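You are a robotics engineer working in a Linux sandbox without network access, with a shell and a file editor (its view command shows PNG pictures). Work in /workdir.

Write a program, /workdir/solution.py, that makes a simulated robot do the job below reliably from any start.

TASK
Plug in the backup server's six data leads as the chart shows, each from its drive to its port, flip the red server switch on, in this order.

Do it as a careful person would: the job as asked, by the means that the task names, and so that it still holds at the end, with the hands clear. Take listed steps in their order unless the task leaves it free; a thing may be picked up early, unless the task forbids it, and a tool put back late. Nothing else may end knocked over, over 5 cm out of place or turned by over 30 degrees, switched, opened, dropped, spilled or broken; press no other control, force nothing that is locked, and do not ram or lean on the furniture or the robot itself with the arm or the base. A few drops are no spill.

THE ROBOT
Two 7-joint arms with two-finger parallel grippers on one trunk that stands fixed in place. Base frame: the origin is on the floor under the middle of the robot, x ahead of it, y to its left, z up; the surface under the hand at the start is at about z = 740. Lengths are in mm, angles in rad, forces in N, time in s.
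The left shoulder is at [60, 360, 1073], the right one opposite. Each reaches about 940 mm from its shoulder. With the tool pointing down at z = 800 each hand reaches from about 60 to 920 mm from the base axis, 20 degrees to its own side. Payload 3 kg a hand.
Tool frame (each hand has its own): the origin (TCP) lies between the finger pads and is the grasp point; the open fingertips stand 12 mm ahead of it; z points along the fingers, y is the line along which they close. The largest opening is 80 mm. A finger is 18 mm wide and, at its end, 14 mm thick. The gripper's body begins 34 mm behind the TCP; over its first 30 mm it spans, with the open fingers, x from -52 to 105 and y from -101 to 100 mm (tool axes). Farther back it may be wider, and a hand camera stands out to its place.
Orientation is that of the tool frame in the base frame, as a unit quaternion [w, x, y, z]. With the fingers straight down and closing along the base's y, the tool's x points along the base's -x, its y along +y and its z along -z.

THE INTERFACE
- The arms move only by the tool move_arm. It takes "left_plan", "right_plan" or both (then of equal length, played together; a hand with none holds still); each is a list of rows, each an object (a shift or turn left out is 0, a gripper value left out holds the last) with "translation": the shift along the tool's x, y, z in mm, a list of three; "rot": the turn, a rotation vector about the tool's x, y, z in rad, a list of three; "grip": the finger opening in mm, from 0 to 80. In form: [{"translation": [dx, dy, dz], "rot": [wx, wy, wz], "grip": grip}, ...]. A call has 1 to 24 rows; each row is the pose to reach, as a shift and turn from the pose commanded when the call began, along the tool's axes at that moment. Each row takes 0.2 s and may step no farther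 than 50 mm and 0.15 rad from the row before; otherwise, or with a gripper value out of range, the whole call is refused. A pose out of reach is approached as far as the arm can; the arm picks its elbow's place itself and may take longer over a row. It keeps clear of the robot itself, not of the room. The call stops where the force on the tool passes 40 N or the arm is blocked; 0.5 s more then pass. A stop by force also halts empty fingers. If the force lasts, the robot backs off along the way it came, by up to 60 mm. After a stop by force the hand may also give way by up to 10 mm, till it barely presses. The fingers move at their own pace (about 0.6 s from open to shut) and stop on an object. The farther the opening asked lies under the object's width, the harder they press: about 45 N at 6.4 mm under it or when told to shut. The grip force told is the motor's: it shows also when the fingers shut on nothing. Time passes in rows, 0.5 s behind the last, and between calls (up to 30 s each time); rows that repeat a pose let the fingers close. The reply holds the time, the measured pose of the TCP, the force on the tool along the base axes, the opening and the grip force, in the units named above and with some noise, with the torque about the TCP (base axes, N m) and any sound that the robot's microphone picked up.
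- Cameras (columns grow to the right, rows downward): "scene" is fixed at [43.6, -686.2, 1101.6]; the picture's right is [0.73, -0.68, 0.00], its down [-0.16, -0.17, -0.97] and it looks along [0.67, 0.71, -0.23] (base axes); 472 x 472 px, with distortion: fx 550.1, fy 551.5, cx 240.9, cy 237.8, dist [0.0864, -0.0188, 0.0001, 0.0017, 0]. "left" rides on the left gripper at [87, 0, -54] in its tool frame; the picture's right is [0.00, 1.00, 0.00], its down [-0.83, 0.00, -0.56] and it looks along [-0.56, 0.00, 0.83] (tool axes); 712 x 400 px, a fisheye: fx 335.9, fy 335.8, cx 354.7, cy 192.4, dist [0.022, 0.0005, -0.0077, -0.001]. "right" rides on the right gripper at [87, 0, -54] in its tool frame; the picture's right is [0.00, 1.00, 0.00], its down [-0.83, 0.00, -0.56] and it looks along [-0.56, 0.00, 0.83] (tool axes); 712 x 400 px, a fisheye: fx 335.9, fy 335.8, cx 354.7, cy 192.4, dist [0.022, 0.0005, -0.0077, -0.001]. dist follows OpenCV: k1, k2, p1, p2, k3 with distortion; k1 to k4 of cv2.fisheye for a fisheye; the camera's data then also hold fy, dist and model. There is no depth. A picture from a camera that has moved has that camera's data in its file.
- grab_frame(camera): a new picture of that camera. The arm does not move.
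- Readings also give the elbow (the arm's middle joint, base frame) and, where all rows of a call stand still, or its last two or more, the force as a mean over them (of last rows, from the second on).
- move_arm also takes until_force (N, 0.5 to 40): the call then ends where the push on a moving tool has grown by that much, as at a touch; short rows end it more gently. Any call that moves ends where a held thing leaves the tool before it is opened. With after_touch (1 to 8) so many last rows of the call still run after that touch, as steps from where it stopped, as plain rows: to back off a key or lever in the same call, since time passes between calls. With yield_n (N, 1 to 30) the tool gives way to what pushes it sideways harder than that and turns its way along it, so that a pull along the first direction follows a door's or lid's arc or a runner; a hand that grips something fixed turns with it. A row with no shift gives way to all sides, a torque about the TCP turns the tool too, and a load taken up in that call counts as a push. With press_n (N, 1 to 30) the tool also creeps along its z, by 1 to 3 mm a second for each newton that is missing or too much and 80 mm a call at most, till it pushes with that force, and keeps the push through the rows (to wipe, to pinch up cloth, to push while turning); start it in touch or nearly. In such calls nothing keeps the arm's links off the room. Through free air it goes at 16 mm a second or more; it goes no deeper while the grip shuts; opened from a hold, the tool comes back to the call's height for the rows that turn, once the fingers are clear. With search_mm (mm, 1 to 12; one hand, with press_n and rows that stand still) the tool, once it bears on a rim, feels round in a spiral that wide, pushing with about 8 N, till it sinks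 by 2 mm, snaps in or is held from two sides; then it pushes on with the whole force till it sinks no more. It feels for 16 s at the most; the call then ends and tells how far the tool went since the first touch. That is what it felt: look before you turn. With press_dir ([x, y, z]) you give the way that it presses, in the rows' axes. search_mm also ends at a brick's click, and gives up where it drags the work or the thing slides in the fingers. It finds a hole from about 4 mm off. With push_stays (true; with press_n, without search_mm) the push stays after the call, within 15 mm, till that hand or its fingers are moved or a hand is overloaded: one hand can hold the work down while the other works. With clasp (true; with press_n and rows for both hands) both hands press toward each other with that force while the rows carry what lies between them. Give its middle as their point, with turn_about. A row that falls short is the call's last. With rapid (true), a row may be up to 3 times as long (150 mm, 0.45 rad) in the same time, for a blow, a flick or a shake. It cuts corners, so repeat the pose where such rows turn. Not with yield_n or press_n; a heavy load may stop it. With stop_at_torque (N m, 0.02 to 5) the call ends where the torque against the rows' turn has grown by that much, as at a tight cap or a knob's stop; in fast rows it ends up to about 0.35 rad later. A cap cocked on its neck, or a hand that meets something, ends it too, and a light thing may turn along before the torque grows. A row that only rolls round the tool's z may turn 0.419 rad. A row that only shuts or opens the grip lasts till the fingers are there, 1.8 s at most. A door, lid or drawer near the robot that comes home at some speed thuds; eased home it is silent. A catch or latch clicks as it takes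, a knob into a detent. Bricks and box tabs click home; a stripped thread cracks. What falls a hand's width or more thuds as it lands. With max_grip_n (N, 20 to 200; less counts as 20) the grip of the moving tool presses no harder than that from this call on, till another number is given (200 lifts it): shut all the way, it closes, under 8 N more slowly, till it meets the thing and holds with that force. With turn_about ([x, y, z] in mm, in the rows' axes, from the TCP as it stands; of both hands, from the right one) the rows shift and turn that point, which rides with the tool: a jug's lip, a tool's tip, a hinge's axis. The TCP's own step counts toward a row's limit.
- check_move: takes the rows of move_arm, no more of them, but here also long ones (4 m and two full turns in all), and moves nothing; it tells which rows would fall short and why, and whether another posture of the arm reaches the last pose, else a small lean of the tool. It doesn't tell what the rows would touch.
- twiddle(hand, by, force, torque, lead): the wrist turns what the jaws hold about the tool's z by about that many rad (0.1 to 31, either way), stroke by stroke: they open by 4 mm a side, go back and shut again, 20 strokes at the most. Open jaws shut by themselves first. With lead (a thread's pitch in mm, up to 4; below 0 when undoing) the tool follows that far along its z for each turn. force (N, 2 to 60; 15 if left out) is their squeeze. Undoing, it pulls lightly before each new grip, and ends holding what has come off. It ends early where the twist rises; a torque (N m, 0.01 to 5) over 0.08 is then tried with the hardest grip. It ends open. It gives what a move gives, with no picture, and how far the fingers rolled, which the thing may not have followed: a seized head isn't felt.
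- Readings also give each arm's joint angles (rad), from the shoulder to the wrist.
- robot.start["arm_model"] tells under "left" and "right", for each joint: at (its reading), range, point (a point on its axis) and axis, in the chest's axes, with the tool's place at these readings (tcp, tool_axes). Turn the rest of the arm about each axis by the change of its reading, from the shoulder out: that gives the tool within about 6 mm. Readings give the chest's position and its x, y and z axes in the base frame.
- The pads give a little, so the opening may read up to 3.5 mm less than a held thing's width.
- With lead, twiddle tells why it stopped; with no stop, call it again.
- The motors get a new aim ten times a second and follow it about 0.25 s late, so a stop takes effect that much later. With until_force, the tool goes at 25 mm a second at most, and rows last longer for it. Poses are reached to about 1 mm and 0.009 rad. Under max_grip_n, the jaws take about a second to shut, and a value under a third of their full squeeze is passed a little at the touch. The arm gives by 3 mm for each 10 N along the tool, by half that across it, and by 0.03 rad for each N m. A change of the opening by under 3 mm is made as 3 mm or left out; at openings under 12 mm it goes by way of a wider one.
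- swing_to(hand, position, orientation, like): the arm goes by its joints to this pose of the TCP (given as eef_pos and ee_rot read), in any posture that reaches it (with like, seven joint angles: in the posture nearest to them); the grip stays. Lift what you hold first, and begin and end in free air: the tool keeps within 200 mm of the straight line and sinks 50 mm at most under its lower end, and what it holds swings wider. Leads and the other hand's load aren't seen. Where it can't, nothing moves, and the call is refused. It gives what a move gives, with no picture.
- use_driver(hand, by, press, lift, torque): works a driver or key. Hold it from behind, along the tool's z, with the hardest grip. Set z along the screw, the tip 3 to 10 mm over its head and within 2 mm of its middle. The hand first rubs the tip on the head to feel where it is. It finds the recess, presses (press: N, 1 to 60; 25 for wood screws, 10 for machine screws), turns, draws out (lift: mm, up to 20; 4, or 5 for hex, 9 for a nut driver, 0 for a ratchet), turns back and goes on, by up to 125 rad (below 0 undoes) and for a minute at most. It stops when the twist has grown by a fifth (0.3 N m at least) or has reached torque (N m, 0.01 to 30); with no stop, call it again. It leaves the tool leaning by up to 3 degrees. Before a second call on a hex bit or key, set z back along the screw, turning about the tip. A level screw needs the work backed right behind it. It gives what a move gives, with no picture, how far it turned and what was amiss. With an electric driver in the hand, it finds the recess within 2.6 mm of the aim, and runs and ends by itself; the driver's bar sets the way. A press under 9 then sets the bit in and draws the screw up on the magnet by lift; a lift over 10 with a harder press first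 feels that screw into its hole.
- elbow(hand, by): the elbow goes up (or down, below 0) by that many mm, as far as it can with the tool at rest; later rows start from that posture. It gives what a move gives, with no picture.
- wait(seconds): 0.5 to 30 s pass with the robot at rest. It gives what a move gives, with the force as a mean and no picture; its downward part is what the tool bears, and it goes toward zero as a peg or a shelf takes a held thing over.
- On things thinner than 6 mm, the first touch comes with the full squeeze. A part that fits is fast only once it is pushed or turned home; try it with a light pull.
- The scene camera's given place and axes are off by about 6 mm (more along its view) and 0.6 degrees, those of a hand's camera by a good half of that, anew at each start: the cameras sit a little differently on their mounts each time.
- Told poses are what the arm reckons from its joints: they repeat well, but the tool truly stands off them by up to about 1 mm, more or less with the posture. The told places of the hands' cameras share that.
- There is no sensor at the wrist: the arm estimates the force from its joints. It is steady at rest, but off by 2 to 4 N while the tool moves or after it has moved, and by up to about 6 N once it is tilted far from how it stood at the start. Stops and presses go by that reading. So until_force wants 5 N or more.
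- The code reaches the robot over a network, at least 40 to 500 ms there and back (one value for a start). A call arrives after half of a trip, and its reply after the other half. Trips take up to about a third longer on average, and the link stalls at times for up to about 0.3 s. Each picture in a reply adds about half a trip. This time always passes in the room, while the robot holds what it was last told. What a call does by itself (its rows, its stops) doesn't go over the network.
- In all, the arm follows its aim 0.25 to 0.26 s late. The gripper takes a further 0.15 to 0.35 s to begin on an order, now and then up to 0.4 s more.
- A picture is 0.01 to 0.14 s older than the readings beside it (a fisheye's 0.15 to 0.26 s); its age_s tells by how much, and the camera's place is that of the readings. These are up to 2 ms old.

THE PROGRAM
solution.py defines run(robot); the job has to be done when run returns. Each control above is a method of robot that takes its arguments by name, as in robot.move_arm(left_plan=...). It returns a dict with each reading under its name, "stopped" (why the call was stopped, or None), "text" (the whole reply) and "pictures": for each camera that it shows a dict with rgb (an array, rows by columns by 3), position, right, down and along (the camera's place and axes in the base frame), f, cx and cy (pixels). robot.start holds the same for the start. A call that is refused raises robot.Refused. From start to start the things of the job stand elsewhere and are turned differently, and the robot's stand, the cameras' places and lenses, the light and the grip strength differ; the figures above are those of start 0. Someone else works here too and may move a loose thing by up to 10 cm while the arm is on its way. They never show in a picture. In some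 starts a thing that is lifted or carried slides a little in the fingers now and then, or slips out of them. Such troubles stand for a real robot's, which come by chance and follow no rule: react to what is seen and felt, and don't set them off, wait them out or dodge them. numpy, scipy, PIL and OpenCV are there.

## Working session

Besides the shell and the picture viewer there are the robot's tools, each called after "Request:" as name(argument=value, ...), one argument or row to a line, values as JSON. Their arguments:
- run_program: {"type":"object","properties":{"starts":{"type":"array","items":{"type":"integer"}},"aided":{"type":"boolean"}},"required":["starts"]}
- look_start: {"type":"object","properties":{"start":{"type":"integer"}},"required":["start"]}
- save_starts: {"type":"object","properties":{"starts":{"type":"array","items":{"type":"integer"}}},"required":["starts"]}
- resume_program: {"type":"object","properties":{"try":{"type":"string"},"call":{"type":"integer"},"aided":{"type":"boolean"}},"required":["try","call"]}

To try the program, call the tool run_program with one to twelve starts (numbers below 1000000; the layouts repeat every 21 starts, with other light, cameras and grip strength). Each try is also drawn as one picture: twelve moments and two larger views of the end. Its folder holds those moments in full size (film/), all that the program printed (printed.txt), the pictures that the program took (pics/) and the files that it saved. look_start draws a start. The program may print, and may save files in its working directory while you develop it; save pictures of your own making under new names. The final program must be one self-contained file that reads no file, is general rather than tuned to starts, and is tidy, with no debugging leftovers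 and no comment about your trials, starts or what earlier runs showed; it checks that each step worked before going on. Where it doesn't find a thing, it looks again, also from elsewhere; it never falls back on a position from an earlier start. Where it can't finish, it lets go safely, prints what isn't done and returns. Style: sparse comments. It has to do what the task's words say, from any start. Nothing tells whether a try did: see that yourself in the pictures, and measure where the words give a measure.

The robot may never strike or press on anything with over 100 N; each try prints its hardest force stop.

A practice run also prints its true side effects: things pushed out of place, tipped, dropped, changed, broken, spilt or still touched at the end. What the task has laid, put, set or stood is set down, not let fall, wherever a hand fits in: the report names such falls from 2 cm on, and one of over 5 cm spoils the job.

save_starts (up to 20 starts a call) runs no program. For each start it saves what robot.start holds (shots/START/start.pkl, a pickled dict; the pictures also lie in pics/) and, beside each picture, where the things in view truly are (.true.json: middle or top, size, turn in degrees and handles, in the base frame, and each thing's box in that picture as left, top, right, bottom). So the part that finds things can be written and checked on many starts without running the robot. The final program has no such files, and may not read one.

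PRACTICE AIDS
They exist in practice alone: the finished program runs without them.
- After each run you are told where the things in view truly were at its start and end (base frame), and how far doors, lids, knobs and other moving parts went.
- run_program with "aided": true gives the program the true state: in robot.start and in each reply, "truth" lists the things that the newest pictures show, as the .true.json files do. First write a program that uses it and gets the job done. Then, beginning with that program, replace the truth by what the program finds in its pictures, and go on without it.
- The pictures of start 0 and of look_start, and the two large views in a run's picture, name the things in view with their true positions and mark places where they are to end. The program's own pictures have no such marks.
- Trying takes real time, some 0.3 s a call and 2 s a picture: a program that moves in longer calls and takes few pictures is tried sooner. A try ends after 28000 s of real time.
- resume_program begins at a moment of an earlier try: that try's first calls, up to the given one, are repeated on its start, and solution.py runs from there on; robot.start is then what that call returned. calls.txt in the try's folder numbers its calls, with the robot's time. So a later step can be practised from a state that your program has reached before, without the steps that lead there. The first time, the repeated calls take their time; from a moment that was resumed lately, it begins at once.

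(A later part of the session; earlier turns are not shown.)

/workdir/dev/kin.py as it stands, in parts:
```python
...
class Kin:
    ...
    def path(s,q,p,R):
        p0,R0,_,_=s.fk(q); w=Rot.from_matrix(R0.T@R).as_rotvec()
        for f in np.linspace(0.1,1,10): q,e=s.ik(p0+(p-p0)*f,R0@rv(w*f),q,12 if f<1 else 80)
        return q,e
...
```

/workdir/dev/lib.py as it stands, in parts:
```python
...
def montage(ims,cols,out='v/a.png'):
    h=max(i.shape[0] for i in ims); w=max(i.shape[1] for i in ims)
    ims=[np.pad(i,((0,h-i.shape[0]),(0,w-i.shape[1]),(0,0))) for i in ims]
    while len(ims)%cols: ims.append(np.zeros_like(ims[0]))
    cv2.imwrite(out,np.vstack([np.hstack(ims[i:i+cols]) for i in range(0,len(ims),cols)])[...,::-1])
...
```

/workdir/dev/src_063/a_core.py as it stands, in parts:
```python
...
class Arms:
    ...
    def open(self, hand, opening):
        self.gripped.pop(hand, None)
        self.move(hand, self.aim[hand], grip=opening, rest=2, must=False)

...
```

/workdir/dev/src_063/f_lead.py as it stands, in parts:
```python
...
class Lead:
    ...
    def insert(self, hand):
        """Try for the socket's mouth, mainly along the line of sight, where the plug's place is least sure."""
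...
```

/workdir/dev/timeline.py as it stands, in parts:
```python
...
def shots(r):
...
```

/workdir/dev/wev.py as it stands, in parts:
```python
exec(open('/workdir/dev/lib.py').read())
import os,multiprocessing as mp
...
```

Request:
run_program(
  starts=[248,252,232,233,234,235,236,237,238,239,240,241],
)

```text
start 248: the program ran to its end; ended at 1244 s after 743 calls; force stops 1, the hardest at 40 N; side effects: none; picture: runs/063_start248/film.png
truly, at the start (base frame, mm): red data lead middle [651.0, 130.0, 744.0]; red plug middle [574.0, 208.0, 746.0], turned -124.0 degrees; red plug middle [548.0, 168.0, 746.0], turned -123.0 degrees; yellow data lead middle [708.0, -391.0, 743.0]; yellow plug middle [609.0, -345.0, 746.0], turned -102.0 degrees; yellow plug middle [599.0, -392.0, 746.0], turned -102.0 degrees; green data lead middle [707.0, 401.0, 743.0]; green plug middle [606.0, 442.0, 746.0], turned -99.0 degrees; green plug middle [598.0, 395.0, 746.0], turned -99.0 degrees; blue data lead middle [719.0, -524.0, 743.0]; blue plug middle [622.0, -474.0, 746.0], turned -105.0 degrees; blue plug middle [610.0, -520.0, 746.0], turned -105.0 degrees; white data lead middle [589.0, 208.0, 743.0]; white plug middle [502.0, 274.0, 746.0], turned -115.0 degrees; white plug middle [482.0, 230.0, 746.0], turned -115.0 degrees; purple data lead middle [531.0, -152.0, 743.0]
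truly, at the end (base frame, mm): red data lead middle [666.0, 10.0, 870.0]; red plug middle [614.0, 2.0, 793.0], turned -174.0 degrees; red plug middle [748.0, 57.0, 870.0], turned -174.0 degrees; yellow data lead middle [720.0, -73.0, 876.0]; yellow plug middle [753.0, 17.0, 870.0], turned -175.0 degrees; yellow plug middle [624.0, -77.0, 792.0], turned 5.0 degrees; green data lead middle [680.0, -32.0, 878.0]; green plug middle [757.0, -23.0, 870.0], turned -176.0 degrees; green plug middle [611.0, 42.0, 792.0], turned 5.0 degrees; blue data lead middle [690.0, -58.0, 868.0]; blue plug middle [632.0, -157.0, 792.0], turned 8.0 degrees; blue plug middle [761.0, -63.0, 870.0], turned 7.0 degrees; white data lead middle [723.0, -23.0, 874.0]; white plug middle [620.0, -37.0, 792.0], turned -172.0 degrees; white plug middle [766.0, -102.0, 870.0], turned 8.0 degrees; purple data lead middle [679.0, -118.0, 872.0]
All six leads are plugged in, and the server is on.

start 252: the program ran to its end; ended at 1508 s after 876 calls; force stops 1, the hardest at 40 N; side effects: none; picture: runs/063_start252/film.png
truly, at the start (base frame, mm): red data lead middle [552.0, 209.0, 743.0]; red plug middle [449.0, 239.0, 746.0], turned -98.0 degrees; red plug middle [442.0, 192.0, 746.0], turned -98.0 degrees; yellow data lead middle [603.0, -272.0, 743.0]; yellow plug middle [510.0, -216.0, 746.0], turned -112.0 degrees; yellow plug middle [493.0, -261.0, 746.0], turned -112.0 degrees; green data lead middle [682.0, 455.0, 744.0]; green plug middle [603.0, 533.0, 746.0], turned -125.0 degrees; green plug middle [587.0, 499.0, 746.0], turned -128.0 degrees; blue data lead middle [778.0, -306.0, 743.0]; blue plug middle [669.0, -317.0, 746.0], turned -71.0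 degrees; blue plug middle [684.0, -363.0, 746.0], turned -71.0 degrees; white data lead middle [703.0, 378.0, 744.0]; white plug middle [597.0, 381.0, 746.0], turned -78.0 degrees; white plug middle [597.0, 341.0, 746.0], turned -84.0 degrees; purple data lead middle [582.0, -53.0, 743.0]
truly, at the end (base frame, mm): red data lead middle [724.0, 61.0, 896.0]; red plug middle [778.0, 132.0, 870.0], turned 179.0 degrees; red plug middle [639.0, 94.0, 792.0], turned 177.0 degrees; yellow data lead middle [732.0, 10.0, 870.0]; yellow plug middle [777.0, 92.0, 870.0], turned 178.0 degrees; yellow plug middle [638.0, 14.0, 792.0], turned -1.0 degrees; green data lead middle [703.0, 46.0, 874.0]; green plug middle [640.0, 134.0, 792.0], turned 178.0 degrees; green plug middle [776.0, 52.0, 870.0], turned -2.0 degrees; blue data lead middle [709.0, -5.0, 840.0]; blue plug middle [776.0, 12.0, 870.0], turned 0.0 degrees; blue plug middle [637.0, -66.0, 792.0], turned 1.0 degrees; white data lead middle [743.0, 56.0, 875.0]; white plug middle [639.0, 54.0, 792.0], turned -179.0 degrees; white plug middle [776.0, -28.0, 871.0], turned -1.0 degrees; purple data lead middle [717.0, 2.0, 898.0]
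truly, parts that move: red server switch turns from 0 (shut) to 26 (open) degrees: -0 at the start, -0 to -0 on the way, -0 at the end
All six leads are plugged in, and the server is on.

start 232: the program ran to its end; ended at 1399 s after 856 calls; force stops 1, the hardest at 40 N; side effects: none; picture: runs/063_start232/film.png
truly, at the start (base frame, mm): red data lead middle [530.0, 175.0, 743.0]; red plug middle [429.0, 140.0, 746.0], turned -63.0 degrees; red plug middle [450.0, 97.0, 746.0], turned -63.0 degrees; yellow data lead middle [556.0, -221.0, 743.0]; yellow plug middle [448.0, -236.0, 746.0], turned -70.0 degrees; yellow plug middle [464.0, -281.0, 746.0], turned -70.0 degrees; green data lead middle [609.0, 414.0, 743.0]; green plug middle [535.0, 494.0, 746.0], turned -125.0 degrees; green plug middle [507.0, 455.0, 746.0], turned -125.0 degrees; blue data lead middle [622.0, -302.0, 743.0]; blue plug middle [516.0, -333.0, 746.0], turned -61.0 degrees; blue plug middle [539.0, -375.0, 746.0], turned -61.0 degrees; white data lead middle [576.0, 336.0, 743.0]; white plug middle [473.0, 375.0, 746.0], turned -97.0 degrees; white plug middle [468.0, 327.0, 746.0], turned -97.0 degrees; purple data lead middle [544.0, -151.0, 744.0]
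truly, at the end (base frame, mm): red data lead middle [685.0, 110.0, 840.0]; red plug middle [612.0, 72.0, 792.0], turned -175.0 degrees; red plug middle [744.0, 129.0, 870.0], turned -175.0 degrees; yellow data lead middle [717.0, -1.0, 879.0]; yellow plug middle [749.0, 89.0, 870.0], turned -175.0 degrees; yellow plug middle [622.0, -7.0, 792.0], turned 5.0 degrees; green data lead middle [685.0, 81.0, 847.0]; green plug middle [607.0, 112.0, 792.0], turned -173.0 degrees; green plug middle [754.0, 49.0, 870.0], turned -175.0 degrees; blue data lead middle [693.0, -13.0, 836.0]; blue plug middle [758.0, 9.0, 870.0], turned 8.0 degrees; blue plug middle [631.0, -86.0, 792.0], turned 9.0 degrees; white data lead middle [724.0, 45.0, 874.0]; white plug middle [617.0, 33.0, 792.0], turned -171.0 degrees; white plug middle [764.0, -30.0, 870.0], turned 7.0 degrees; purple data lead middle [722.0, -9.0, 891.0]
All six leads are plugged in, and the server is on.

start 233: the program ran to its end; ended at 1081 s after 692 calls; force stops 1, the hardest at 40 N; side effects: none; picture: runs/063_start233/film.png
truly, at the start (base frame, mm): red data lead middle [596.0, 181.0, 745.0]; red plug middle [487.0, 166.0, 746.0], turned -68.0 degrees; red plug middle [505.0, 121.0, 746.0], turned -69.0 degrees; yellow data lead middle [599.0, -449.0, 743.0]; yellow plug middle [506.0, -392.0, 746.0], turned -109.0 degrees; yellow plug middle [490.0, -437.0, 746.0], turned -109.0 degrees; green data lead middle [748.0, 328.0, 743.0]; green plug middle [640.0, 344.0, 746.0], turned -86.0 degrees; green plug middle [643.0, 296.0, 746.0], turned -86.0 degrees; blue data lead middle [657.0, -529.0, 743.0]; blue plug middle [550.0, -507.0, 746.0], turned -89.0 degrees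; blue plug middle [550.0, -555.0, 746.0], turned -89.0 degrees; white data lead middle [628.0, 209.0, 743.0]; white plug middle [544.0, 279.0, 746.0], turned -116.0 degrees; white plug middle [522.0, 236.0, 746.0], turned -114.0 degrees; purple data lead middle [642.0, -323.0, 743.0]
truly, at the end (base frame, mm): red data lead middle [694.0, 18.0, 838.0]; red plug middle [756.0, 26.0, 870.0], turned 0.0 degrees; red plug middle [618.0, -14.0, 792.0], turned 1.0 degrees; yellow data lead middle [697.0, -59.0, 856.0]; yellow plug middle [619.0, -94.0, 792.0], turned 180.0 degrees; yellow plug middle [757.0, -13.0, 870.0], turned 179.0 degrees; green data lead middle [691.0, -17.0, 844.0]; green plug middle [618.0, 26.0, 792.0], turned 180.0 degrees; green plug middle [756.0, -53.0, 870.0], turned 179.0 degrees; blue data lead middle [691.0, -111.0, 841.0]; blue plug middle [757.0, -93.0, 870.0], turned 1.0 degrees; blue plug middle [619.0, -174.0, 792.0], turned 2.0 degrees; white data lead middle [726.0, -53.0, 874.0]; white plug middle [619.0, -54.0, 792.0], turned -179.0 degrees; white plug middle [757.0, -133.0, 870.0], turned 1.0 degrees; purple data lead middle [709.0, -104.0, 880.0]
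truly, parts that move: red server switch turns from 0 (shut) to 26 (open) degrees: -0 at the start, -0 to -0 on the way, -0 at the end
All six leads are plugged in, and the server is on.

start 234: the program ran to its end; ended at 1113 s after 719 calls; force stops 0; side effects: none; picture: runs/063_start234/film.png
truly, at the start (base frame, mm): red data lead middle [543.0, 94.0, 743.0]; red plug middle [435.0, 85.0, 746.0], turned -76.0 degrees; red plug middle [447.0, 39.0, 746.0], turned -76.0 degrees; yellow data lead middle [739.0, -409.0, 743.0]; yellow plug middle [636.0, -372.0, 746.0], turned -97.0 degrees; yellow plug middle [630.0, -420.0, 746.0], turned -97.0 degrees; green data lead middle [670.0, 424.0, 743.0]; green plug middle [570.0, 379.0, 746.0], turned -53.0 degrees; green plug middle [599.0, 341.0, 746.0], turned -53.0 degrees; blue data lead middle [517.0, -428.0, 743.0]; blue plug middle [413.0, -462.0, 746.0], turned -59.0 degrees; blue plug middle [438.0, -503.0, 746.0], turned -59.0 degrees; white data lead middle [725.0, 249.0, 743.0]; white plug middle [616.0, 250.0, 746.0], turned -78.0 degrees; white plug middle [625.0, 204.0, 746.0], turned -78.0 degrees; purple data lead middle [546.0, -273.0, 743.0]
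truly, at the end (base frame, mm): red data lead middle [708.0, -60.0, 889.0]; red plug middle [760.0, 12.0, 870.0], turned 177.0 degrees; red plug middle [620.0, -22.0, 792.0], turned 177.0 degrees; yellow data lead middle [692.0, -79.0, 844.0]; yellow plug middle [617.0, -102.0, 792.0], turned 177.0 degrees; yellow plug middle [758.0, -28.0, 870.0], turned 176.0 degrees; green data lead middle [692.0, -57.0, 847.0]; green plug middle [755.0, -68.0, 870.0], turned 178.0 degrees; green plug middle [622.0, 18.0, 792.0], turned -4.0 degrees; blue data lead middle [688.0, -124.0, 836.0]; blue plug middle [755.0, -108.0, 870.0], turned -2.0 degrees; blue plug middle [613.0, -182.0, 792.0], turned 0.0 degrees; white data lead middle [693.0, -83.0, 843.0]; white plug middle [753.0, -147.0, 870.0], turned -1.0 degrees; white plug middle [618.0, -62.0, 792.0], turned -1.0 degrees; purple data lead middle [709.0, -125.0, 895.0]
All six leads are plugged in, and the server is on.

start 235: the program ran to its end; ended at 1055 s after 706 calls; force stops 0; side effects: none; picture: runs/063_start235/film.png
truly, at the start (base frame, mm): red data lead middle [636.0, 187.0, 743.0]; red plug middle [528.0, 171.0, 746.0], turned -69.0 degrees; red plug middle [545.0, 126.0, 746.0], turned -69.0 degrees; yellow data lead middle [726.0, -405.0, 743.0]; yellow plug middle [620.0, -381.0, 746.0], turned -90.0 degrees; yellow plug middle [619.0, -429.0, 746.0], turned -90.0 degrees; green data lead middle [696.0, 282.0, 743.0]; green plug middle [611.0, 351.0, 746.0], turned -117.0 degrees; green plug middle [590.0, 309.0, 746.0], turned -117.0 degrees; blue data lead middle [643.0, -471.0, 743.0]; blue plug middle [540.0, -427.0, 746.0], turned -95.0 degrees; blue plug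 middle [536.0, -475.0, 746.0], turned -95.0 degrees; white data lead middle [718.0, 146.0, 743.0]; white plug middle [611.0, 165.0, 746.0], turned -88.0 degrees; white plug middle [613.0, 117.0, 746.0], turned -87.0 degrees; purple data lead middle [830.0, -330.0, 743.0]
truly, at the end (base frame, mm): red data lead middle [678.0, -70.0, 880.0]; red plug middle [740.0, -11.0, 870.0], turned 170.0 degrees; red plug middle [597.0, -24.0, 792.0], turned -12.0 degrees; yellow data lead middle [656.0, -87.0, 852.0]; yellow plug middle [580.0, -102.0, 792.0], turned 168.0 degrees; yellow plug middle [732.0, -50.0, 870.0], turned 168.0 degrees; green data lead middle [643.0, -81.0, 870.0]; green plug middle [724.0, -90.0, 870.0], turned 168.0 degrees; green plug middle [604.0, 15.0, 792.0], turned -13.0 degrees; blue data lead middle [645.0, -102.0, 864.0]; blue plug middle [566.0, -181.0, 792.0], turned -9.0 degrees; blue plug middle [717.0, -129.0, 870.0], turned -10.0 degrees; white data lead middle [691.0, -79.0, 873.0]; white plug middle [589.0, -63.0, 792.0], turned 171.0 degrees; white plug middle [709.0, -168.0, 870.0], turned -10.0 degrees; purple data lead middle [659.0, -130.0, 896.0]
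All six leads are plugged in, and the server is on.

start 236: the program ran to its end; ended at 1960 s after 1243 calls; force stops 6, the hardest at 59 N; side effects: nas white lead a is still touched; nas white lead is still touched; picture: runs/063_start236/film.png
truly, at the start (base frame, mm): red data lead middle [542.0, 169.0, 743.0]; red plug middle [435.0, 154.0, 746.0], turned -73.0 degrees; red plug middle [449.0, 108.0, 746.0], turned -73.0 degrees; yellow data lead middle [535.0, -308.0, 743.0]; yellow plug middle [434.0, -275.0, 746.0], turned -53.0 degrees; yellow plug middle [463.0, -314.0, 746.0], turned -53.0 degrees; green data lead middle [598.0, 365.0, 743.0]; green plug middle [516.0, 437.0, 746.0], turned -119.0 degrees; green plug middle [493.0, 395.0, 746.0], turned -119.0 degrees; blue data lead middle [686.0, -485.0, 743.0]; blue plug middle [576.0, -485.0, 746.0], turned -77.0 degrees; blue plug middle [587.0, -532.0, 746.0], turned -77.0 degrees; white data lead middle [578.0, 243.0, 743.0]; white plug middle [474.0, 209.0, 746.0], turned -59.0 degrees; white plug middle [498.0, 168.0, 746.0], turned -59.0 degrees; purple data lead middle [675.0, -284.0, 743.0]
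truly, at the end (base frame, mm): red data lead middle [740.0, -29.0, 835.0]; red plug middle [622.0, -45.0, 792.0], turned 180.0 degrees; red plug middle [823.0, -101.0, 757.0], turned 8.0 degrees; yellow data lead middle [697.0, -74.0, 852.0]; yellow plug middle [761.0, -10.0, 870.0], turned 178.0 degrees; yellow plug middle [621.0, -86.0, 792.0], turned -4.0 degrees; green data lead middle [697.0, -4.0, 839.0]; green plug middle [624.0, 34.0, 792.0], turned 178.0 degrees; green plug middle [760.0, -50.0, 870.0], turned 176.0 degrees; blue data lead middle [692.0, -103.0, 838.0]; blue plug middle [759.0, -90.0, 870.0], turned -1.0 degrees; blue plug middle [618.0, -166.0, 792.0], turned 0.0 degrees; white data lead middle [436.0, -450.0, 916.0]; white plug middle [487.0, -460.0, 1064.0], turned 55.0 degrees; white plug middle [414.0, -459.0, 749.0], turned -64.0 degrees; purple data lead middle [707.0, -105.0, 894.0]
Not done: the white lead is not plugged in: a swing ended early: stopped (left hand): the force on the tool passed its limit at 57 N (the readings are from after the stop); the commanded pose is now the measured one.
Not done: the red lead is not plugged in: no red plug was found within reach.
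Not done: the switch was left off.

start 237: the program ran to its end; ended at 1190 s after 730 calls; force stops 0; side effects: none; picture: runs/063_start237/film.png
truly, at the start (base frame, mm): red data lead middle [630.0, 116.0, 743.0]; red plug middle [524.0, 141.0, 746.0], turned -91.0 degrees; red plug middle [523.0, 93.0, 746.0], turned -91.0 degrees; yellow data lead middle [589.0, -316.0, 743.0]; yellow plug middle [480.0, -307.0, 746.0], turned -82.0 degrees; yellow plug middle [487.0, -355.0, 746.0], turned -82.0 degrees; green data lead middle [655.0, 270.0, 743.0]; green plug middle [577.0, 347.0, 746.0], turned -122.0 degrees; green plug middle [552.0, 306.0, 746.0], turned -122.0 degrees; blue data lead middle [554.0, -415.0, 743.0]; blue plug middle [445.0, -425.0, 746.0], turned -72.0 degrees; blue plug middle [460.0, -471.0, 746.0], turned -72.0 degrees; white data lead middle [587.0, 282.0, 746.0]; white plug middle [475.0, 274.0, 746.0], turned -53.0 degrees; white plug middle [504.0, 236.0, 746.0], turned -53.0 degrees; purple data lead middle [744.0, -313.0, 743.0]
truly, at the end (base frame, mm): red data lead middle [649.0, -71.0, 882.0]; red plug middle [690.0, 3.0, 870.0], turned -175.0 degrees; red plug middle [557.0, -52.0, 792.0], turned 7.0 degrees; yellow data lead middle [661.0, -126.0, 875.0]; yellow plug middle [694.0, -37.0, 870.0], turned -175.0 degrees; yellow plug middle [565.0, -132.0, 792.0], turned 5.0 degrees; green data lead middle [618.0, -89.0, 874.0]; green plug middle [699.0, -77.0, 870.0], turned -176.0 degrees; green plug middle [553.0, -12.0, 792.0], turned 4.0 degrees; blue data lead middle [625.0, -112.0, 865.0]; blue plug middle [575.0, -211.0, 792.0], turned 8.0 degrees; blue plug middle [703.0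, -116.0, 870.0], turned 8.0 degrees; white data lead middle [669.0, -76.0, 871.0]; white plug middle [562.0, -92.0, 792.0], turned 5.0 degrees; white plug middle [708.0, -156.0, 870.0], turned 8.0 degrees; purple data lead middle [647.0, -132.0, 895.0]
All six leads are plugged in, and the server is on.

start 238: the program ran to its end; ended at 1214 s after 765 calls; force stops 0; side effects: none; picture: runs/063_start238/film.png
truly, at the start (base frame, mm): red data lead middle [593.0, 179.0, 743.0]; red plug middle [485.0, 196.0, 746.0], turned -86.0 degrees; red plug middle [488.0, 148.0, 746.0], turned -86.0 degrees; yellow data lead middle [613.0, -374.0, 743.0]; yellow plug middle [504.0, -358.0, 746.0], turned -86.0 degrees; yellow plug middle [508.0, -405.0, 746.0], turned -86.0 degrees; green data lead middle [694.0, 408.0, 743.0]; green plug middle [585.0, 399.0, 746.0], turned -73.0 degrees; green plug middle [600.0, 353.0, 746.0], turned -73.0 degrees; blue data lead middle [663.0, -546.0, 743.0]; blue plug middle [582.0, -472.0, 746.0], turned -120.0 degrees; blue plug middle [558.0, -514.0, 746.0], turned -120.0 degrees; white data lead middle [745.0, 239.0, 743.0]; white plug middle [654.0, 300.0, 746.0], turned -111.0 degrees; white plug middle [637.0, 255.0, 746.0], turned -111.0 degrees; purple data lead middle [561.0, -228.0, 743.0]
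truly, at the end (base frame, mm): red data lead middle [707.0, -18.0, 887.0]; red plug middle [755.0, 54.0, 870.0], turned -178.0 degrees; red plug middle [619.0, 8.0, 792.0], turned 2.0 degrees; yellow data lead middle [719.0, -74.0, 876.0]; yellow plug middle [757.0, 14.0, 870.0], turned -179.0 degrees; yellow plug middle [623.0, -72.0, 792.0], turned 2.0 degrees; green data lead middle [693.0, 10.0, 849.0]; green plug middle [617.0, 48.0, 792.0], turned -177.0 degrees; green plug middle [759.0, -26.0, 870.0], turned -179.0 degrees; blue data lead middle [695.0, -86.0, 839.0]; blue plug middle [761.0, -66.0, 870.0], turned 3.0 degrees; blue plug middle [626.0, -152.0, 792.0], turned 5.0 degrees; white data lead middle [728.0, -27.0, 874.0]; white plug middle [622.0, -32.0, 792.0], turned -176.0 degrees; white plug middle [763.0, -106.0, 870.0], turned 3.0 degrees; purple data lead middle [706.0, -149.0, 840.0]
All six leads are plugged in, and the server is on.

start 239: the program ran to its end; ended at 1132 s after 725 calls; force stops 1, the hardest at 40 N; side effects: none; picture: runs/063_start239/film.png
truly, at the start (base frame, mm): red data lead middle [505.0, 300.0, 743.0]; red plug middle [395.0, 299.0, 746.0], turned -77.0 degrees; red plug middle [406.0, 252.0, 746.0], turned -77.0 degrees; yellow data lead middle [762.0, -204.0, 743.0]; yellow plug middle [654.0, -233.0, 746.0], turned -66.0 degrees; yellow plug middle [679.0, -270.0, 746.0], turned -62.0 degrees; green data lead middle [586.0, 487.0, 743.0]; green plug middle [484.0, 525.0, 746.0], turned -98.0 degrees; green plug middle [477.0, 478.0, 746.0], turned -98.0 degrees; blue data lead middle [609.0, -421.0, 743.0]; blue plug middle [526.0, -350.0, 746.0], turned -118.0 degrees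; blue plug middle [504.0, -393.0, 746.0], turned -118.0 degrees; white data lead middle [586.0, 384.0, 743.0]; white plug middle [481.0, 414.0, 746.0], turned -93.0 degrees; white plug middle [478.0, 366.0, 746.0], turned -93.0 degrees; purple data lead middle [644.0, -159.0, 743.0]
truly, at the end (base frame, mm): red data lead middle [560.0, 166.0, 839.0]; red plug middle [484.0, 124.0, 792.0], turned -177.0 degrees; red plug middle [619.0, 171.0, 870.0], turned -178.0 degrees; yellow data lead middle [564.0, 83.0, 857.0]; yellow plug middle [487.0, 44.0, 792.0], turned -178.0 degrees; yellow plug middle [621.0, 132.0, 870.0], turned -178.0 degrees; green data lead middle [557.0, 126.0, 844.0]; green plug middle [481.0, 164.0, 792.0], turned -177.0 degrees; green plug middle [623.0, 92.0, 870.0], turned -179.0 degrees; blue data lead middle [560.0, 30.0, 840.0]; blue plug middle [625.0, 52.0, 870.0], turned 4.0 degrees; blue plug middle [492.0, -36.0, 792.0], turned 5.0 degrees; white data lead middle [591.0, 90.0, 875.0]; white plug middle [486.0, 84.0, 792.0], turned -176.0 degrees; white plug middle [627.0, 11.0, 870.0], turned 3.0 degrees; purple data lead middle [565.0, 38.0, 903.0]
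All six leads are plugged in, and the server is on.

start 240: the program ran to its end; ended at 1257 s after 742 calls; force stops 1, the hardest at 40 N; side effects: none; picture: runs/063_start240/film.png
truly, at the start (base frame, mm): red data lead middle [595.0, 103.0, 743.0]; red plug middle [488.0, 120.0, 746.0], turned -89.0 degrees; red plug middle [489.0, 72.0, 746.0], turned -89.0 degrees; yellow data lead middle [572.0, -307.0, 743.0]; yellow plug middle [483.0, -261.0, 746.0], turned -59.0 degrees; yellow plug middle [508.0, -302.0, 746.0], turned -59.0 degrees; green data lead middle [723.0, 321.0, 743.0]; green plug middle [625.0, 369.0, 746.0], turned -104.0 degrees; green plug middle [614.0, 322.0, 746.0], turned -104.0 degrees; blue data lead middle [724.0, -519.0, 743.0]; blue plug middle [624.0, -476.0, 746.0], turned -101.0 degrees; blue plug middle [615.0, -523.0, 746.0], turned -101.0 degrees; white data lead middle [635.0, 247.0, 743.0]; white plug middle [526.0, 234.0, 746.0], turned -71.0 degrees; white plug middle [542.0, 189.0, 746.0], turned -71.0 degrees; purple data lead middle [742.0, -316.0, 743.0]
truly, at the end (base frame, mm): red data lead middle [747.0, -69.0, 874.0]; red plug middle [814.0, -14.0, 870.0], turned 165.0 degrees; red plug middle [670.0, -19.0, 792.0], turned -13.0 degrees; yellow data lead middle [740.0, -114.0, 858.0]; yellow plug middle [805.0, -53.0, 870.0], turned -16.0 degrees; yellow plug middle [651.0, -97.0, 792.0], turned -14.0 degrees; green data lead middle [730.0, -76.0, 848.0]; green plug middle [794.0, -92.0, 870.0], turned 165.0 degrees; green plug middle [680.0, 19.0, 792.0], turned -16.0 degrees; blue data lead middle [718.0, -117.0, 837.0]; blue plug middle [632.0, -175.0, 792.0],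 turned -12.0 degrees; blue plug middle [785.0, -130.0, 870.0], turned -14.0 degrees; white data lead middle [724.0, -120.0, 837.0]; white plug middle [776.0, -169.0, 870.0], turned -12.0 degrees; white plug middle [661.0, -58.0, 792.0], turned -16.0 degrees; purple data lead middle [694.0, -155.0, 868.0]
All six leads are plugged in, and the server is on.

start 241: the program ran to its end; ended at 1263 s after 738 calls; force stops 1, the hardest at 40 N; side effects: none; picture: runs/063_start241/film.png
truly, at the start (base frame, mm): red data lead middle [553.0, 37.0, 743.0]; red plug middle [463.0, 99.0, 746.0], turned -110.0 degrees; red plug middle [445.0, 55.0, 746.0], turned -113.0 degrees; yellow data lead middle [542.0, -405.0, 743.0]; yellow plug middle [433.0, -392.0, 746.0], turned -84.0 degrees; yellow plug middle [438.0, -440.0, 746.0], turned -84.0 degrees; green data lead middle [558.0, 262.0, 743.0]; green plug middle [469.0, 326.0, 746.0], turned -113.0 degrees; green plug middle [450.0, 281.0, 746.0], turned -113.0 degrees; blue data lead middle [591.0, -560.0, 743.0]; blue plug middle [490.0, -518.0, 746.0], turned -100.0 degrees; blue plug middle [482.0, -565.0, 746.0], turned -100.0 degrees; white data lead middle [563.0, 152.0, 743.0]; white plug middle [478.0, 220.0, 746.0], turned -116.0 degrees; white plug middle [457.0, 177.0, 746.0], turned -116.0 degrees; purple data lead middle [556.0, -328.0, 743.0]
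truly, at the end (base frame, mm): red data lead middle [703.0, -48.0, 884.0]; red plug middle [752.0, 24.0, 870.0], turned -176.0 degrees; red plug middle [617.0, -26.0, 792.0], turned 4.0 degrees; yellow data lead middle [724.0, -102.0, 878.0]; yellow plug middle [754.0, -16.0, 870.0], turned -176.0 degrees; yellow plug middle [623.0, -106.0, 792.0], turned 3.0 degrees; green data lead middle [690.0, -42.0, 838.0]; green plug middle [614.0, 14.0, 792.0], turned -177.0 degrees; green plug middle [757.0, -56.0, 870.0], turned -177.0 degrees; blue data lead middle [696.0, -119.0, 841.0]; blue plug middle [760.0, -96.0, 870.0], turned 6.0 degrees; blue plug middle [629.0, -186.0, 792.0], turned 6.0 degrees; white data lead middle [696.0, -79.0, 847.0]; white plug middle [763.0, -136.0, 870.0], turned 6.0 degrees; white plug middle [620.0, -66.0, 792.0], turned 6.0 degrees; purple data lead middle [707.0, -111.0, 889.0]
All six leads are plugged in, and the server is on.
```

```bash
cd /workdir; md5sum solution.py; python3 dev/timeline.py 063; cat dev/timeline.py; ls runs/063_start236; head -3 runs/063_start236/calls.txt; grep -vn "grab_frame$\|move_arm$\|swing_to$\|check_move$" runs/063_start236/calls.txt | head -40
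```

```text
28417ba445ee1f35c1a2c076f392520d  solution.py
232 picks 6 .... PP.......... PPHOOOcccOO.....i.i PPHOOOcccOOcccOOOccc..i.i PPHOOOOOcccOO.....i.i PPHOOcccOOccc..i.i PPHOOOcccOO.....i.i PPHOO...OO...OO.....oi.iiiii......H
233 picks 6 .... PP.......... PPHOOcccOO.....i.i PPHOOcccOOOccc..i.i PPHOOcccOO.....i.i PPHOcccOOccc..i.i PPHHOOcccOO.....i.i PPHOOcccOO.....i.i......H
234 picks 6 .... PP.......... PPHOOOcccOO.....i.i PPHOOcccOOOccc..i.i PPHOOcccOO.....i.i PPHOcccOOccc..i.i PPHOOcccOO.O.....i.i PPHOOOcccOOccc..i.i......H
235 picks 6 .... PP.......... PPHOOcccOO.....i.i PPHOOcccOOOccc..i.i PPHOOcccOO.....i.i PPHOcccOOccc..i.i PPHOOcccOO.....i.i PP......HOOcccOO.....i.i......H
236 picks 6 .... PP.......... PPHOOcccOO.....i.i PP...HHOOOOcccOOOccc..i.i PPHOOcccOO.....i.i PPHOO.ccOO.....i.i PP...... PP...... PP...... PP...... PP...... PP............ PPHOOcccOO.....i.i......... PP......HOOO....... PP...... PP...... PP...... PP...... PP...... PP..................
237 picks 6 .... PP.......... PPHOOcccOO.....i.i PPHOOOcccOOOO.O.....i.i PPHOOcccOO.....i.i PPHOOcccOOccc..i.i PPHOOcccOO.....i.i PPHOOcccOO.....i.i......H
238 picks 7 .... PP.......... PPHOOcccOO.....i.i PPHOOOcOcccOOOccc..i.i PPHOOcccOO.....i.i PPHOOcccOOccc..i.i PPHOOcccOO.....i.i PPH PPHOOcccOO...O.....i.i......H
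239 picks 6 .... PP.......... PPHOOccccOO.....i.i PPHOOOOcccOOOcccc..i.i PPHOOcccOO.....i.i PPHOcccOOccc..i.i PPHOOcccOO.....i.i PPHOOcccccOO.....i.i......H
240 picks 6 .... PP.......... PPHOOOcccccOO.O.....i.i PPHOOcccOOOccc..i.i PPHOOcccOccc..i.i PPHHOO...OO.OOO.....i.i PPHOOcccOcccc..i.i PPHOOcccOO.....i.i......H
241 picks 6 .... PP.......... PPHOOcccOO.....i.i PPHOOcccOOOccc..i.i PP......HOOcccOO.....i.i PPHOOcccOOccc..i.i PPHOOcccOO.....i.i PPHOOccccOO.....i.i......H
248 picks 6 .... PP.......... PPHOOcOcccccOO.....i.i PPHHOOOcccOOOccc..i.i PPHOOcccOO.....i.i PPHHOcccOOccc..i.i PPHOOOOcccOO.....i.i PPHOOccccOO.....i.i......H
252 picks 7 .... PP.......... PPHOOOccccOO.....i.i PPHOOcccOOOccc..i.i PPHOOcccOO.....i.i PPHOOcccOOOccc..i.i PPHOOcccOO...OO.....i.i PP......HHHHHHH PP......HHHHOOccccOOO..c..i.i......H
import glob,sys,json,re,numpy as np
def shots(r):
    out=[]
    for f in sorted(glob.glob(r+'/pics/*.json'),key=lambda f:int(f.split('/')[-1].split('_')[0])):
        if 'scene' in f or 'true' in f: continue
        d=json.load(open(f)); p=np.array(d['position']); a=np.array(d['along']); r_=np.array(d['right']); dn=np.array(d['down'])
        z=0.83*a-0.56*dn; x=-0.56*a-0.83*dn; tcp=p-87*x+54*z; lean=np.degrees(np.arccos(np.clip(-z[2],-1,1)))
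        if abs(tcp[2]-1070)<4 and abs(tcp[0]-470)<4: k='P'      # parked
        elif lean<32 and 815<tcp[2]<890: k='H'                  # close over a lying plug
        elif abs(p[2]-985)<3: k='o'                             # hanging view
        elif 38<lean<60 and 900<tcp[2]<990 and tcp[0]<470: k='c'
        elif 38<lean<60 and tcp[2]<915: k='i'
        else: k='.'
        out.append((k,f,tcp))
    return out
if __name__=='__main__':
    for r in sorted(glob.glob(f'/workdir/runs/{sys.argv[1]}_*'),key=lambda r:int(r.split('start')[1])):
        s=''.join(k for k,_,_ in shots(r)); s=s.replace('ooo','O'); s=re.sub(r'(?<!P)PP',' PP',s)
        print(r.split('start')[1],'picks',len(re.findall(r'PP\.*H',s)),s)
calls.txt
film
film.png
pics
printed.txt
solution.py
1 0.1 s grab_frame
2 0.4 s grab_frame
3 2.2 s swing_to
93:93 133.3 s elbow
348:348 536.0 s elbow
452:452 720.0 s elbow
931:931 1485.1 s elbow
934:934 1488.7 s elbow
941:941 1501.9 s elbow
945:945 1505.9 s elbow
```

View /workdir/runs/063_start236/film.png

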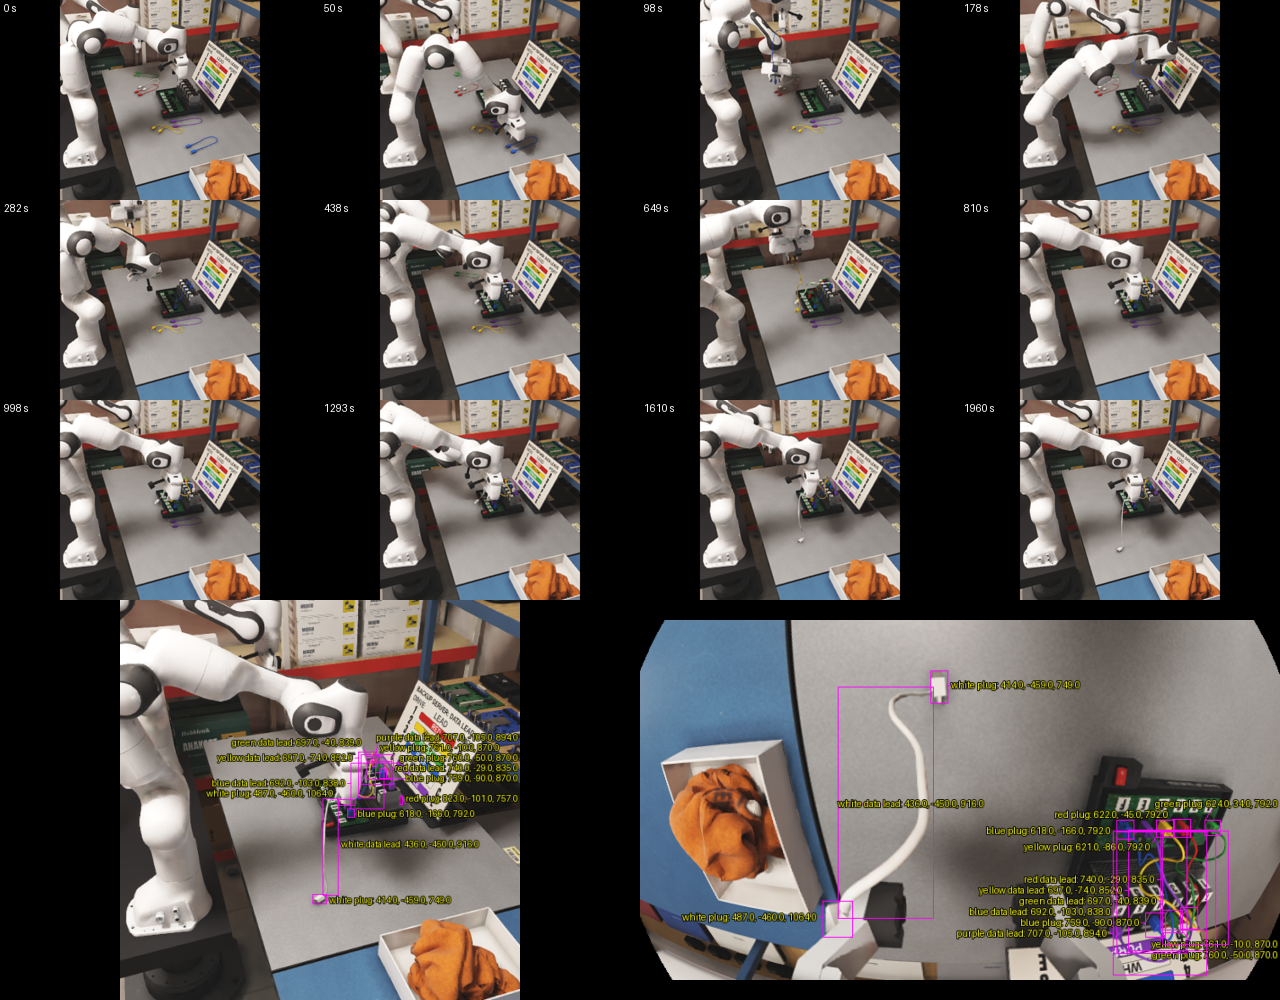

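```bash
cd /workdir; cat > /tmp/l236.py <<'E'
exec(open('/workdir/dev/lib.py').read())
sys.path.insert(0,'/workdir/dev'); from timeline import shots
S=shots('/workdir/runs/063_start236')
print(' '.join(f"{os.path.basename(f)[:-5]}:{k}" for k,f,_ in S[38:110]))
idx=[i for i,(k,f,t) in enumerate(S) if k=='H']
i0=idx[1]
for k,f,t in S[i0-5:i0+5]: print(k,f,t.round())
sel=[i0-5,i0-2,i0-1,i0,i0+1,i0+2,i0+5,i0+6,i0+8,i0+11,i0+14,i0+16]
ims=[]
for i in sel:
    f=S[i][1][:-5]+'.png'; im=cv2.imread(f)[::-1,::-1,::-1].copy(); im=cv2.resize(im,None,fx=0.8,fy=0.8,interpolation=cv2.INTER_AREA); cv2.putText(im,os.path.basename(f),(5,16),0,0.5,(255,255,0),1); ims.append(im)
montage(ims,3)
E
python3 /tmp/l236.py
```

```text
138_right:. 140_right:i 150_left:. 154_left:i 168_left:P 169_right:P 172_left:. 177_right:. 181_left:. 188_left:H 191_left:H 205_right:o 208_right:o 211_right:o 217_right:o 220_right:o 223_right:o 226_right:o 229_right:o 233_right:o 236_right:o 239_right:o 242_right:o 245_right:c 247_right:c 250_right:c 262_left:o 265_left:o 268_left:o 273_left:o 276_left:o 280_left:o 285_left:o 288_left:o 291_left:o 295_left:c 297_left:c 299_left:c 304_left:. 305_right:. 308_right:i 317_left:. 320_left:i 331_left:P 332_right:P 337_left:H 349_right:o 352_right:o 355_right:o 361_right:o 364_right:o 367_right:o 370_right:c 372_right:c 374_right:c 385_left:o 388_left:o 391_left:o 397_left:o 400_left:o 404_left:o 407_left:. 409_left:. 411_left:. 416_left:. 417_right:. 419_left:i 428_right:. 431_right:i 442_left:P 443_right:P 448_right:H
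P /workdir/runs/063_start236/pics/168_left.json [ 470.  350. 1070.]
P /workdir/runs/063_start236/pics/169_right.json [ 470. -415. 1068.]
. /workdir/runs/063_start236/pics/172_left.json [376. 350. 982.]
. /workdir/runs/063_start236/pics/177_right.json [ 376. -351.  981.]
. /workdir/runs/063_start236/pics/181_left.json [396.  80. 981.]
H /workdir/runs/063_start236/pics/188_left.json [474. 209. 835.]
H /workdir/runs/063_start236/pics/191_left.json [499. 168. 835.]
o /workdir/runs/063_start236/pics/205_right.json [ 477.  -53. 1005.]
o /workdir/runs/063_start236/pics/208_right.json [ 451.  -80. 1005.]
o /workdir/runs/063_start236/pics/211_right.json [ 416.  -94. 1005.]
```

View /workdir/v/a.png

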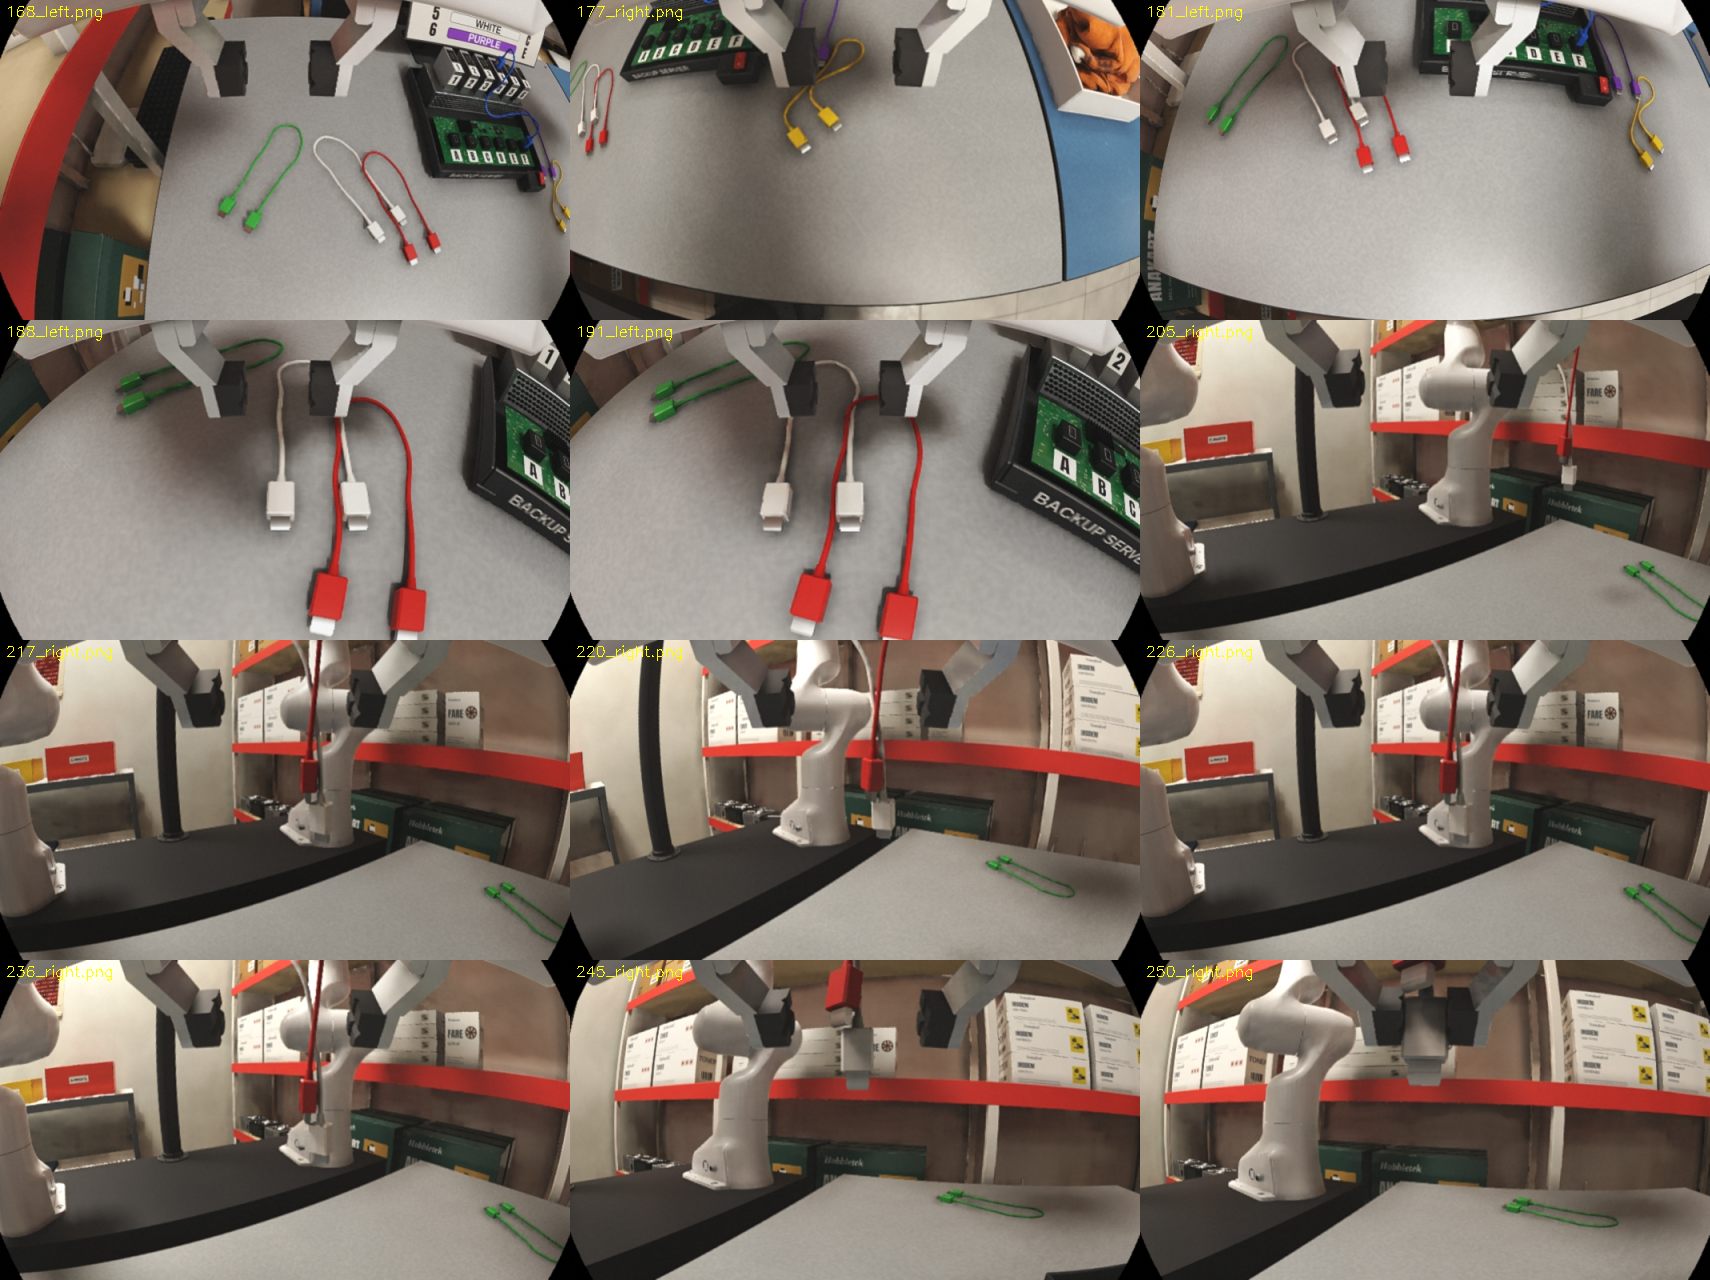

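```bash
cd /workdir && cat > /tmp/l236b.py <<'E'
exec(open('/workdir/dev/lib.py').read())
ims=[]
for n in ('273_left','280_left','288_left','295_left','299_left','320_left'):
    f=f'runs/063_start236/pics/{n}.png'; im=cv2.imread(f)[::-1,::-1,::-1].copy(); im=cv2.resize(im,None,fx=0.75,fy=0.75,interpolation=cv2.INTER_AREA); cv2.putText(im,n,(5,16),0,0.5,(255,255,0),1); ims.append(im)
montage(ims,3)
E
python3 /tmp/l236b.py; grep -n "^HUES\|^def hue_map" -A14 src/a_core.py src/b_server.py | head -60; ls runs/053_start71 | sed 's/^[0-9]*//' | sort | uniq -c | sort -rn | head -30
```

```text
src/a_core.py:19:HUES = {"red": 0, "yellow": 48, "green": 123, "blue": 221, "purple": 272}
src/a_core.py-20-
src/a_core.py-21-
src/a_core.py-22-class Setback(Exception):
src/a_core.py-23-    """A step did not work, and the state has to be looked at anew."""
src/a_core.py-24-
src/a_core.py-25-
src/a_core.py-26-def unit(v):
src/a_core.py-27-    v = np.asarray(v, float)
src/a_core.py-28-    return v / (np.linalg.norm(v, axis=-1, keepdims=True) + 1e-12)
src/a_core.py-29-
src/a_core.py-30-
src/a_core.py-31-def turn(v):
src/a_core.py-32-    return Rotation.from_rotvec(v).as_matrix()
src/a_core.py-33-
--
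src/a_core.py:87:def hue_map(rgb, colour, palest=0.25):
src/a_core.py-88-    """How much each pixel looks like a coloured lead, from 0 to 1."""
src/a_core.py-89-    hsv = cv2.cvtColor(rgb.astype(np.float32) / 255, cv2.COLOR_RGB2HSV)
src/a_core.py-90-    near = np.clip((30 - abs(wrap(hsv[..., 0] - HUES[colour], 360))) / 10, 0, 1)
src/a_core.py-91-    return near * np.clip((hsv[..., 1] / palest - 1) / 1.2, 0, 1) * np.clip(hsv[..., 2] / 0.05 - 1, 0, 1)
src/a_core.py-92-
src/a_core.py-93-
src/a_core.py-94-class Frame:
src/a_core.py-95-    """A place and axes."""
src/a_core.py-96-
src/a_core.py-97-    def __init__(self, origin, R):
src/a_core.py-98-        self.origin, self.R = np.asarray(origin, float), R
src/a_core.py-99-
src/a_core.py-100-    def __call__(self, *points):
src/a_core.py-101-        return np.asarray(points if len(points) > 1 else points[0], float) @ self.R.T + self.origin
     12 r_whanging.pk
     12 l_whanging.pk
      7 r_survey.pk
      7 l_survey.pk
      6 r_yhanging.pk
      6 r_rhanging.pk
      6 r_phanging.pk
      6 r_ghanging.pk
      6 r_bhanging.pk
      6 l_rhanging.pk
      6 l_phanging.pk
      6 l_ghanging.pk
      6 l_bhanging.pk
      3 r_poverview.pk
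      3 l_yhanging.pk
      3 l_poverview.pk
      2 r_yinspect.pk
      2 r_winspect.pk
      2 r_wcatch.pk
      2 r_rinspect.pk
      2 r_pswitch_on.pk
      2 r_pinspect.pk
      2 r_ginspect.pk
      2 r_gbetween_fingers.pk
      2 r_binspect.pk
      2 l_yinspect.pk
      2 l_winspect.pk
      2 l_rinspect.pk
      2 l_pinspect.pk
      2 l_ginspect.pk
```

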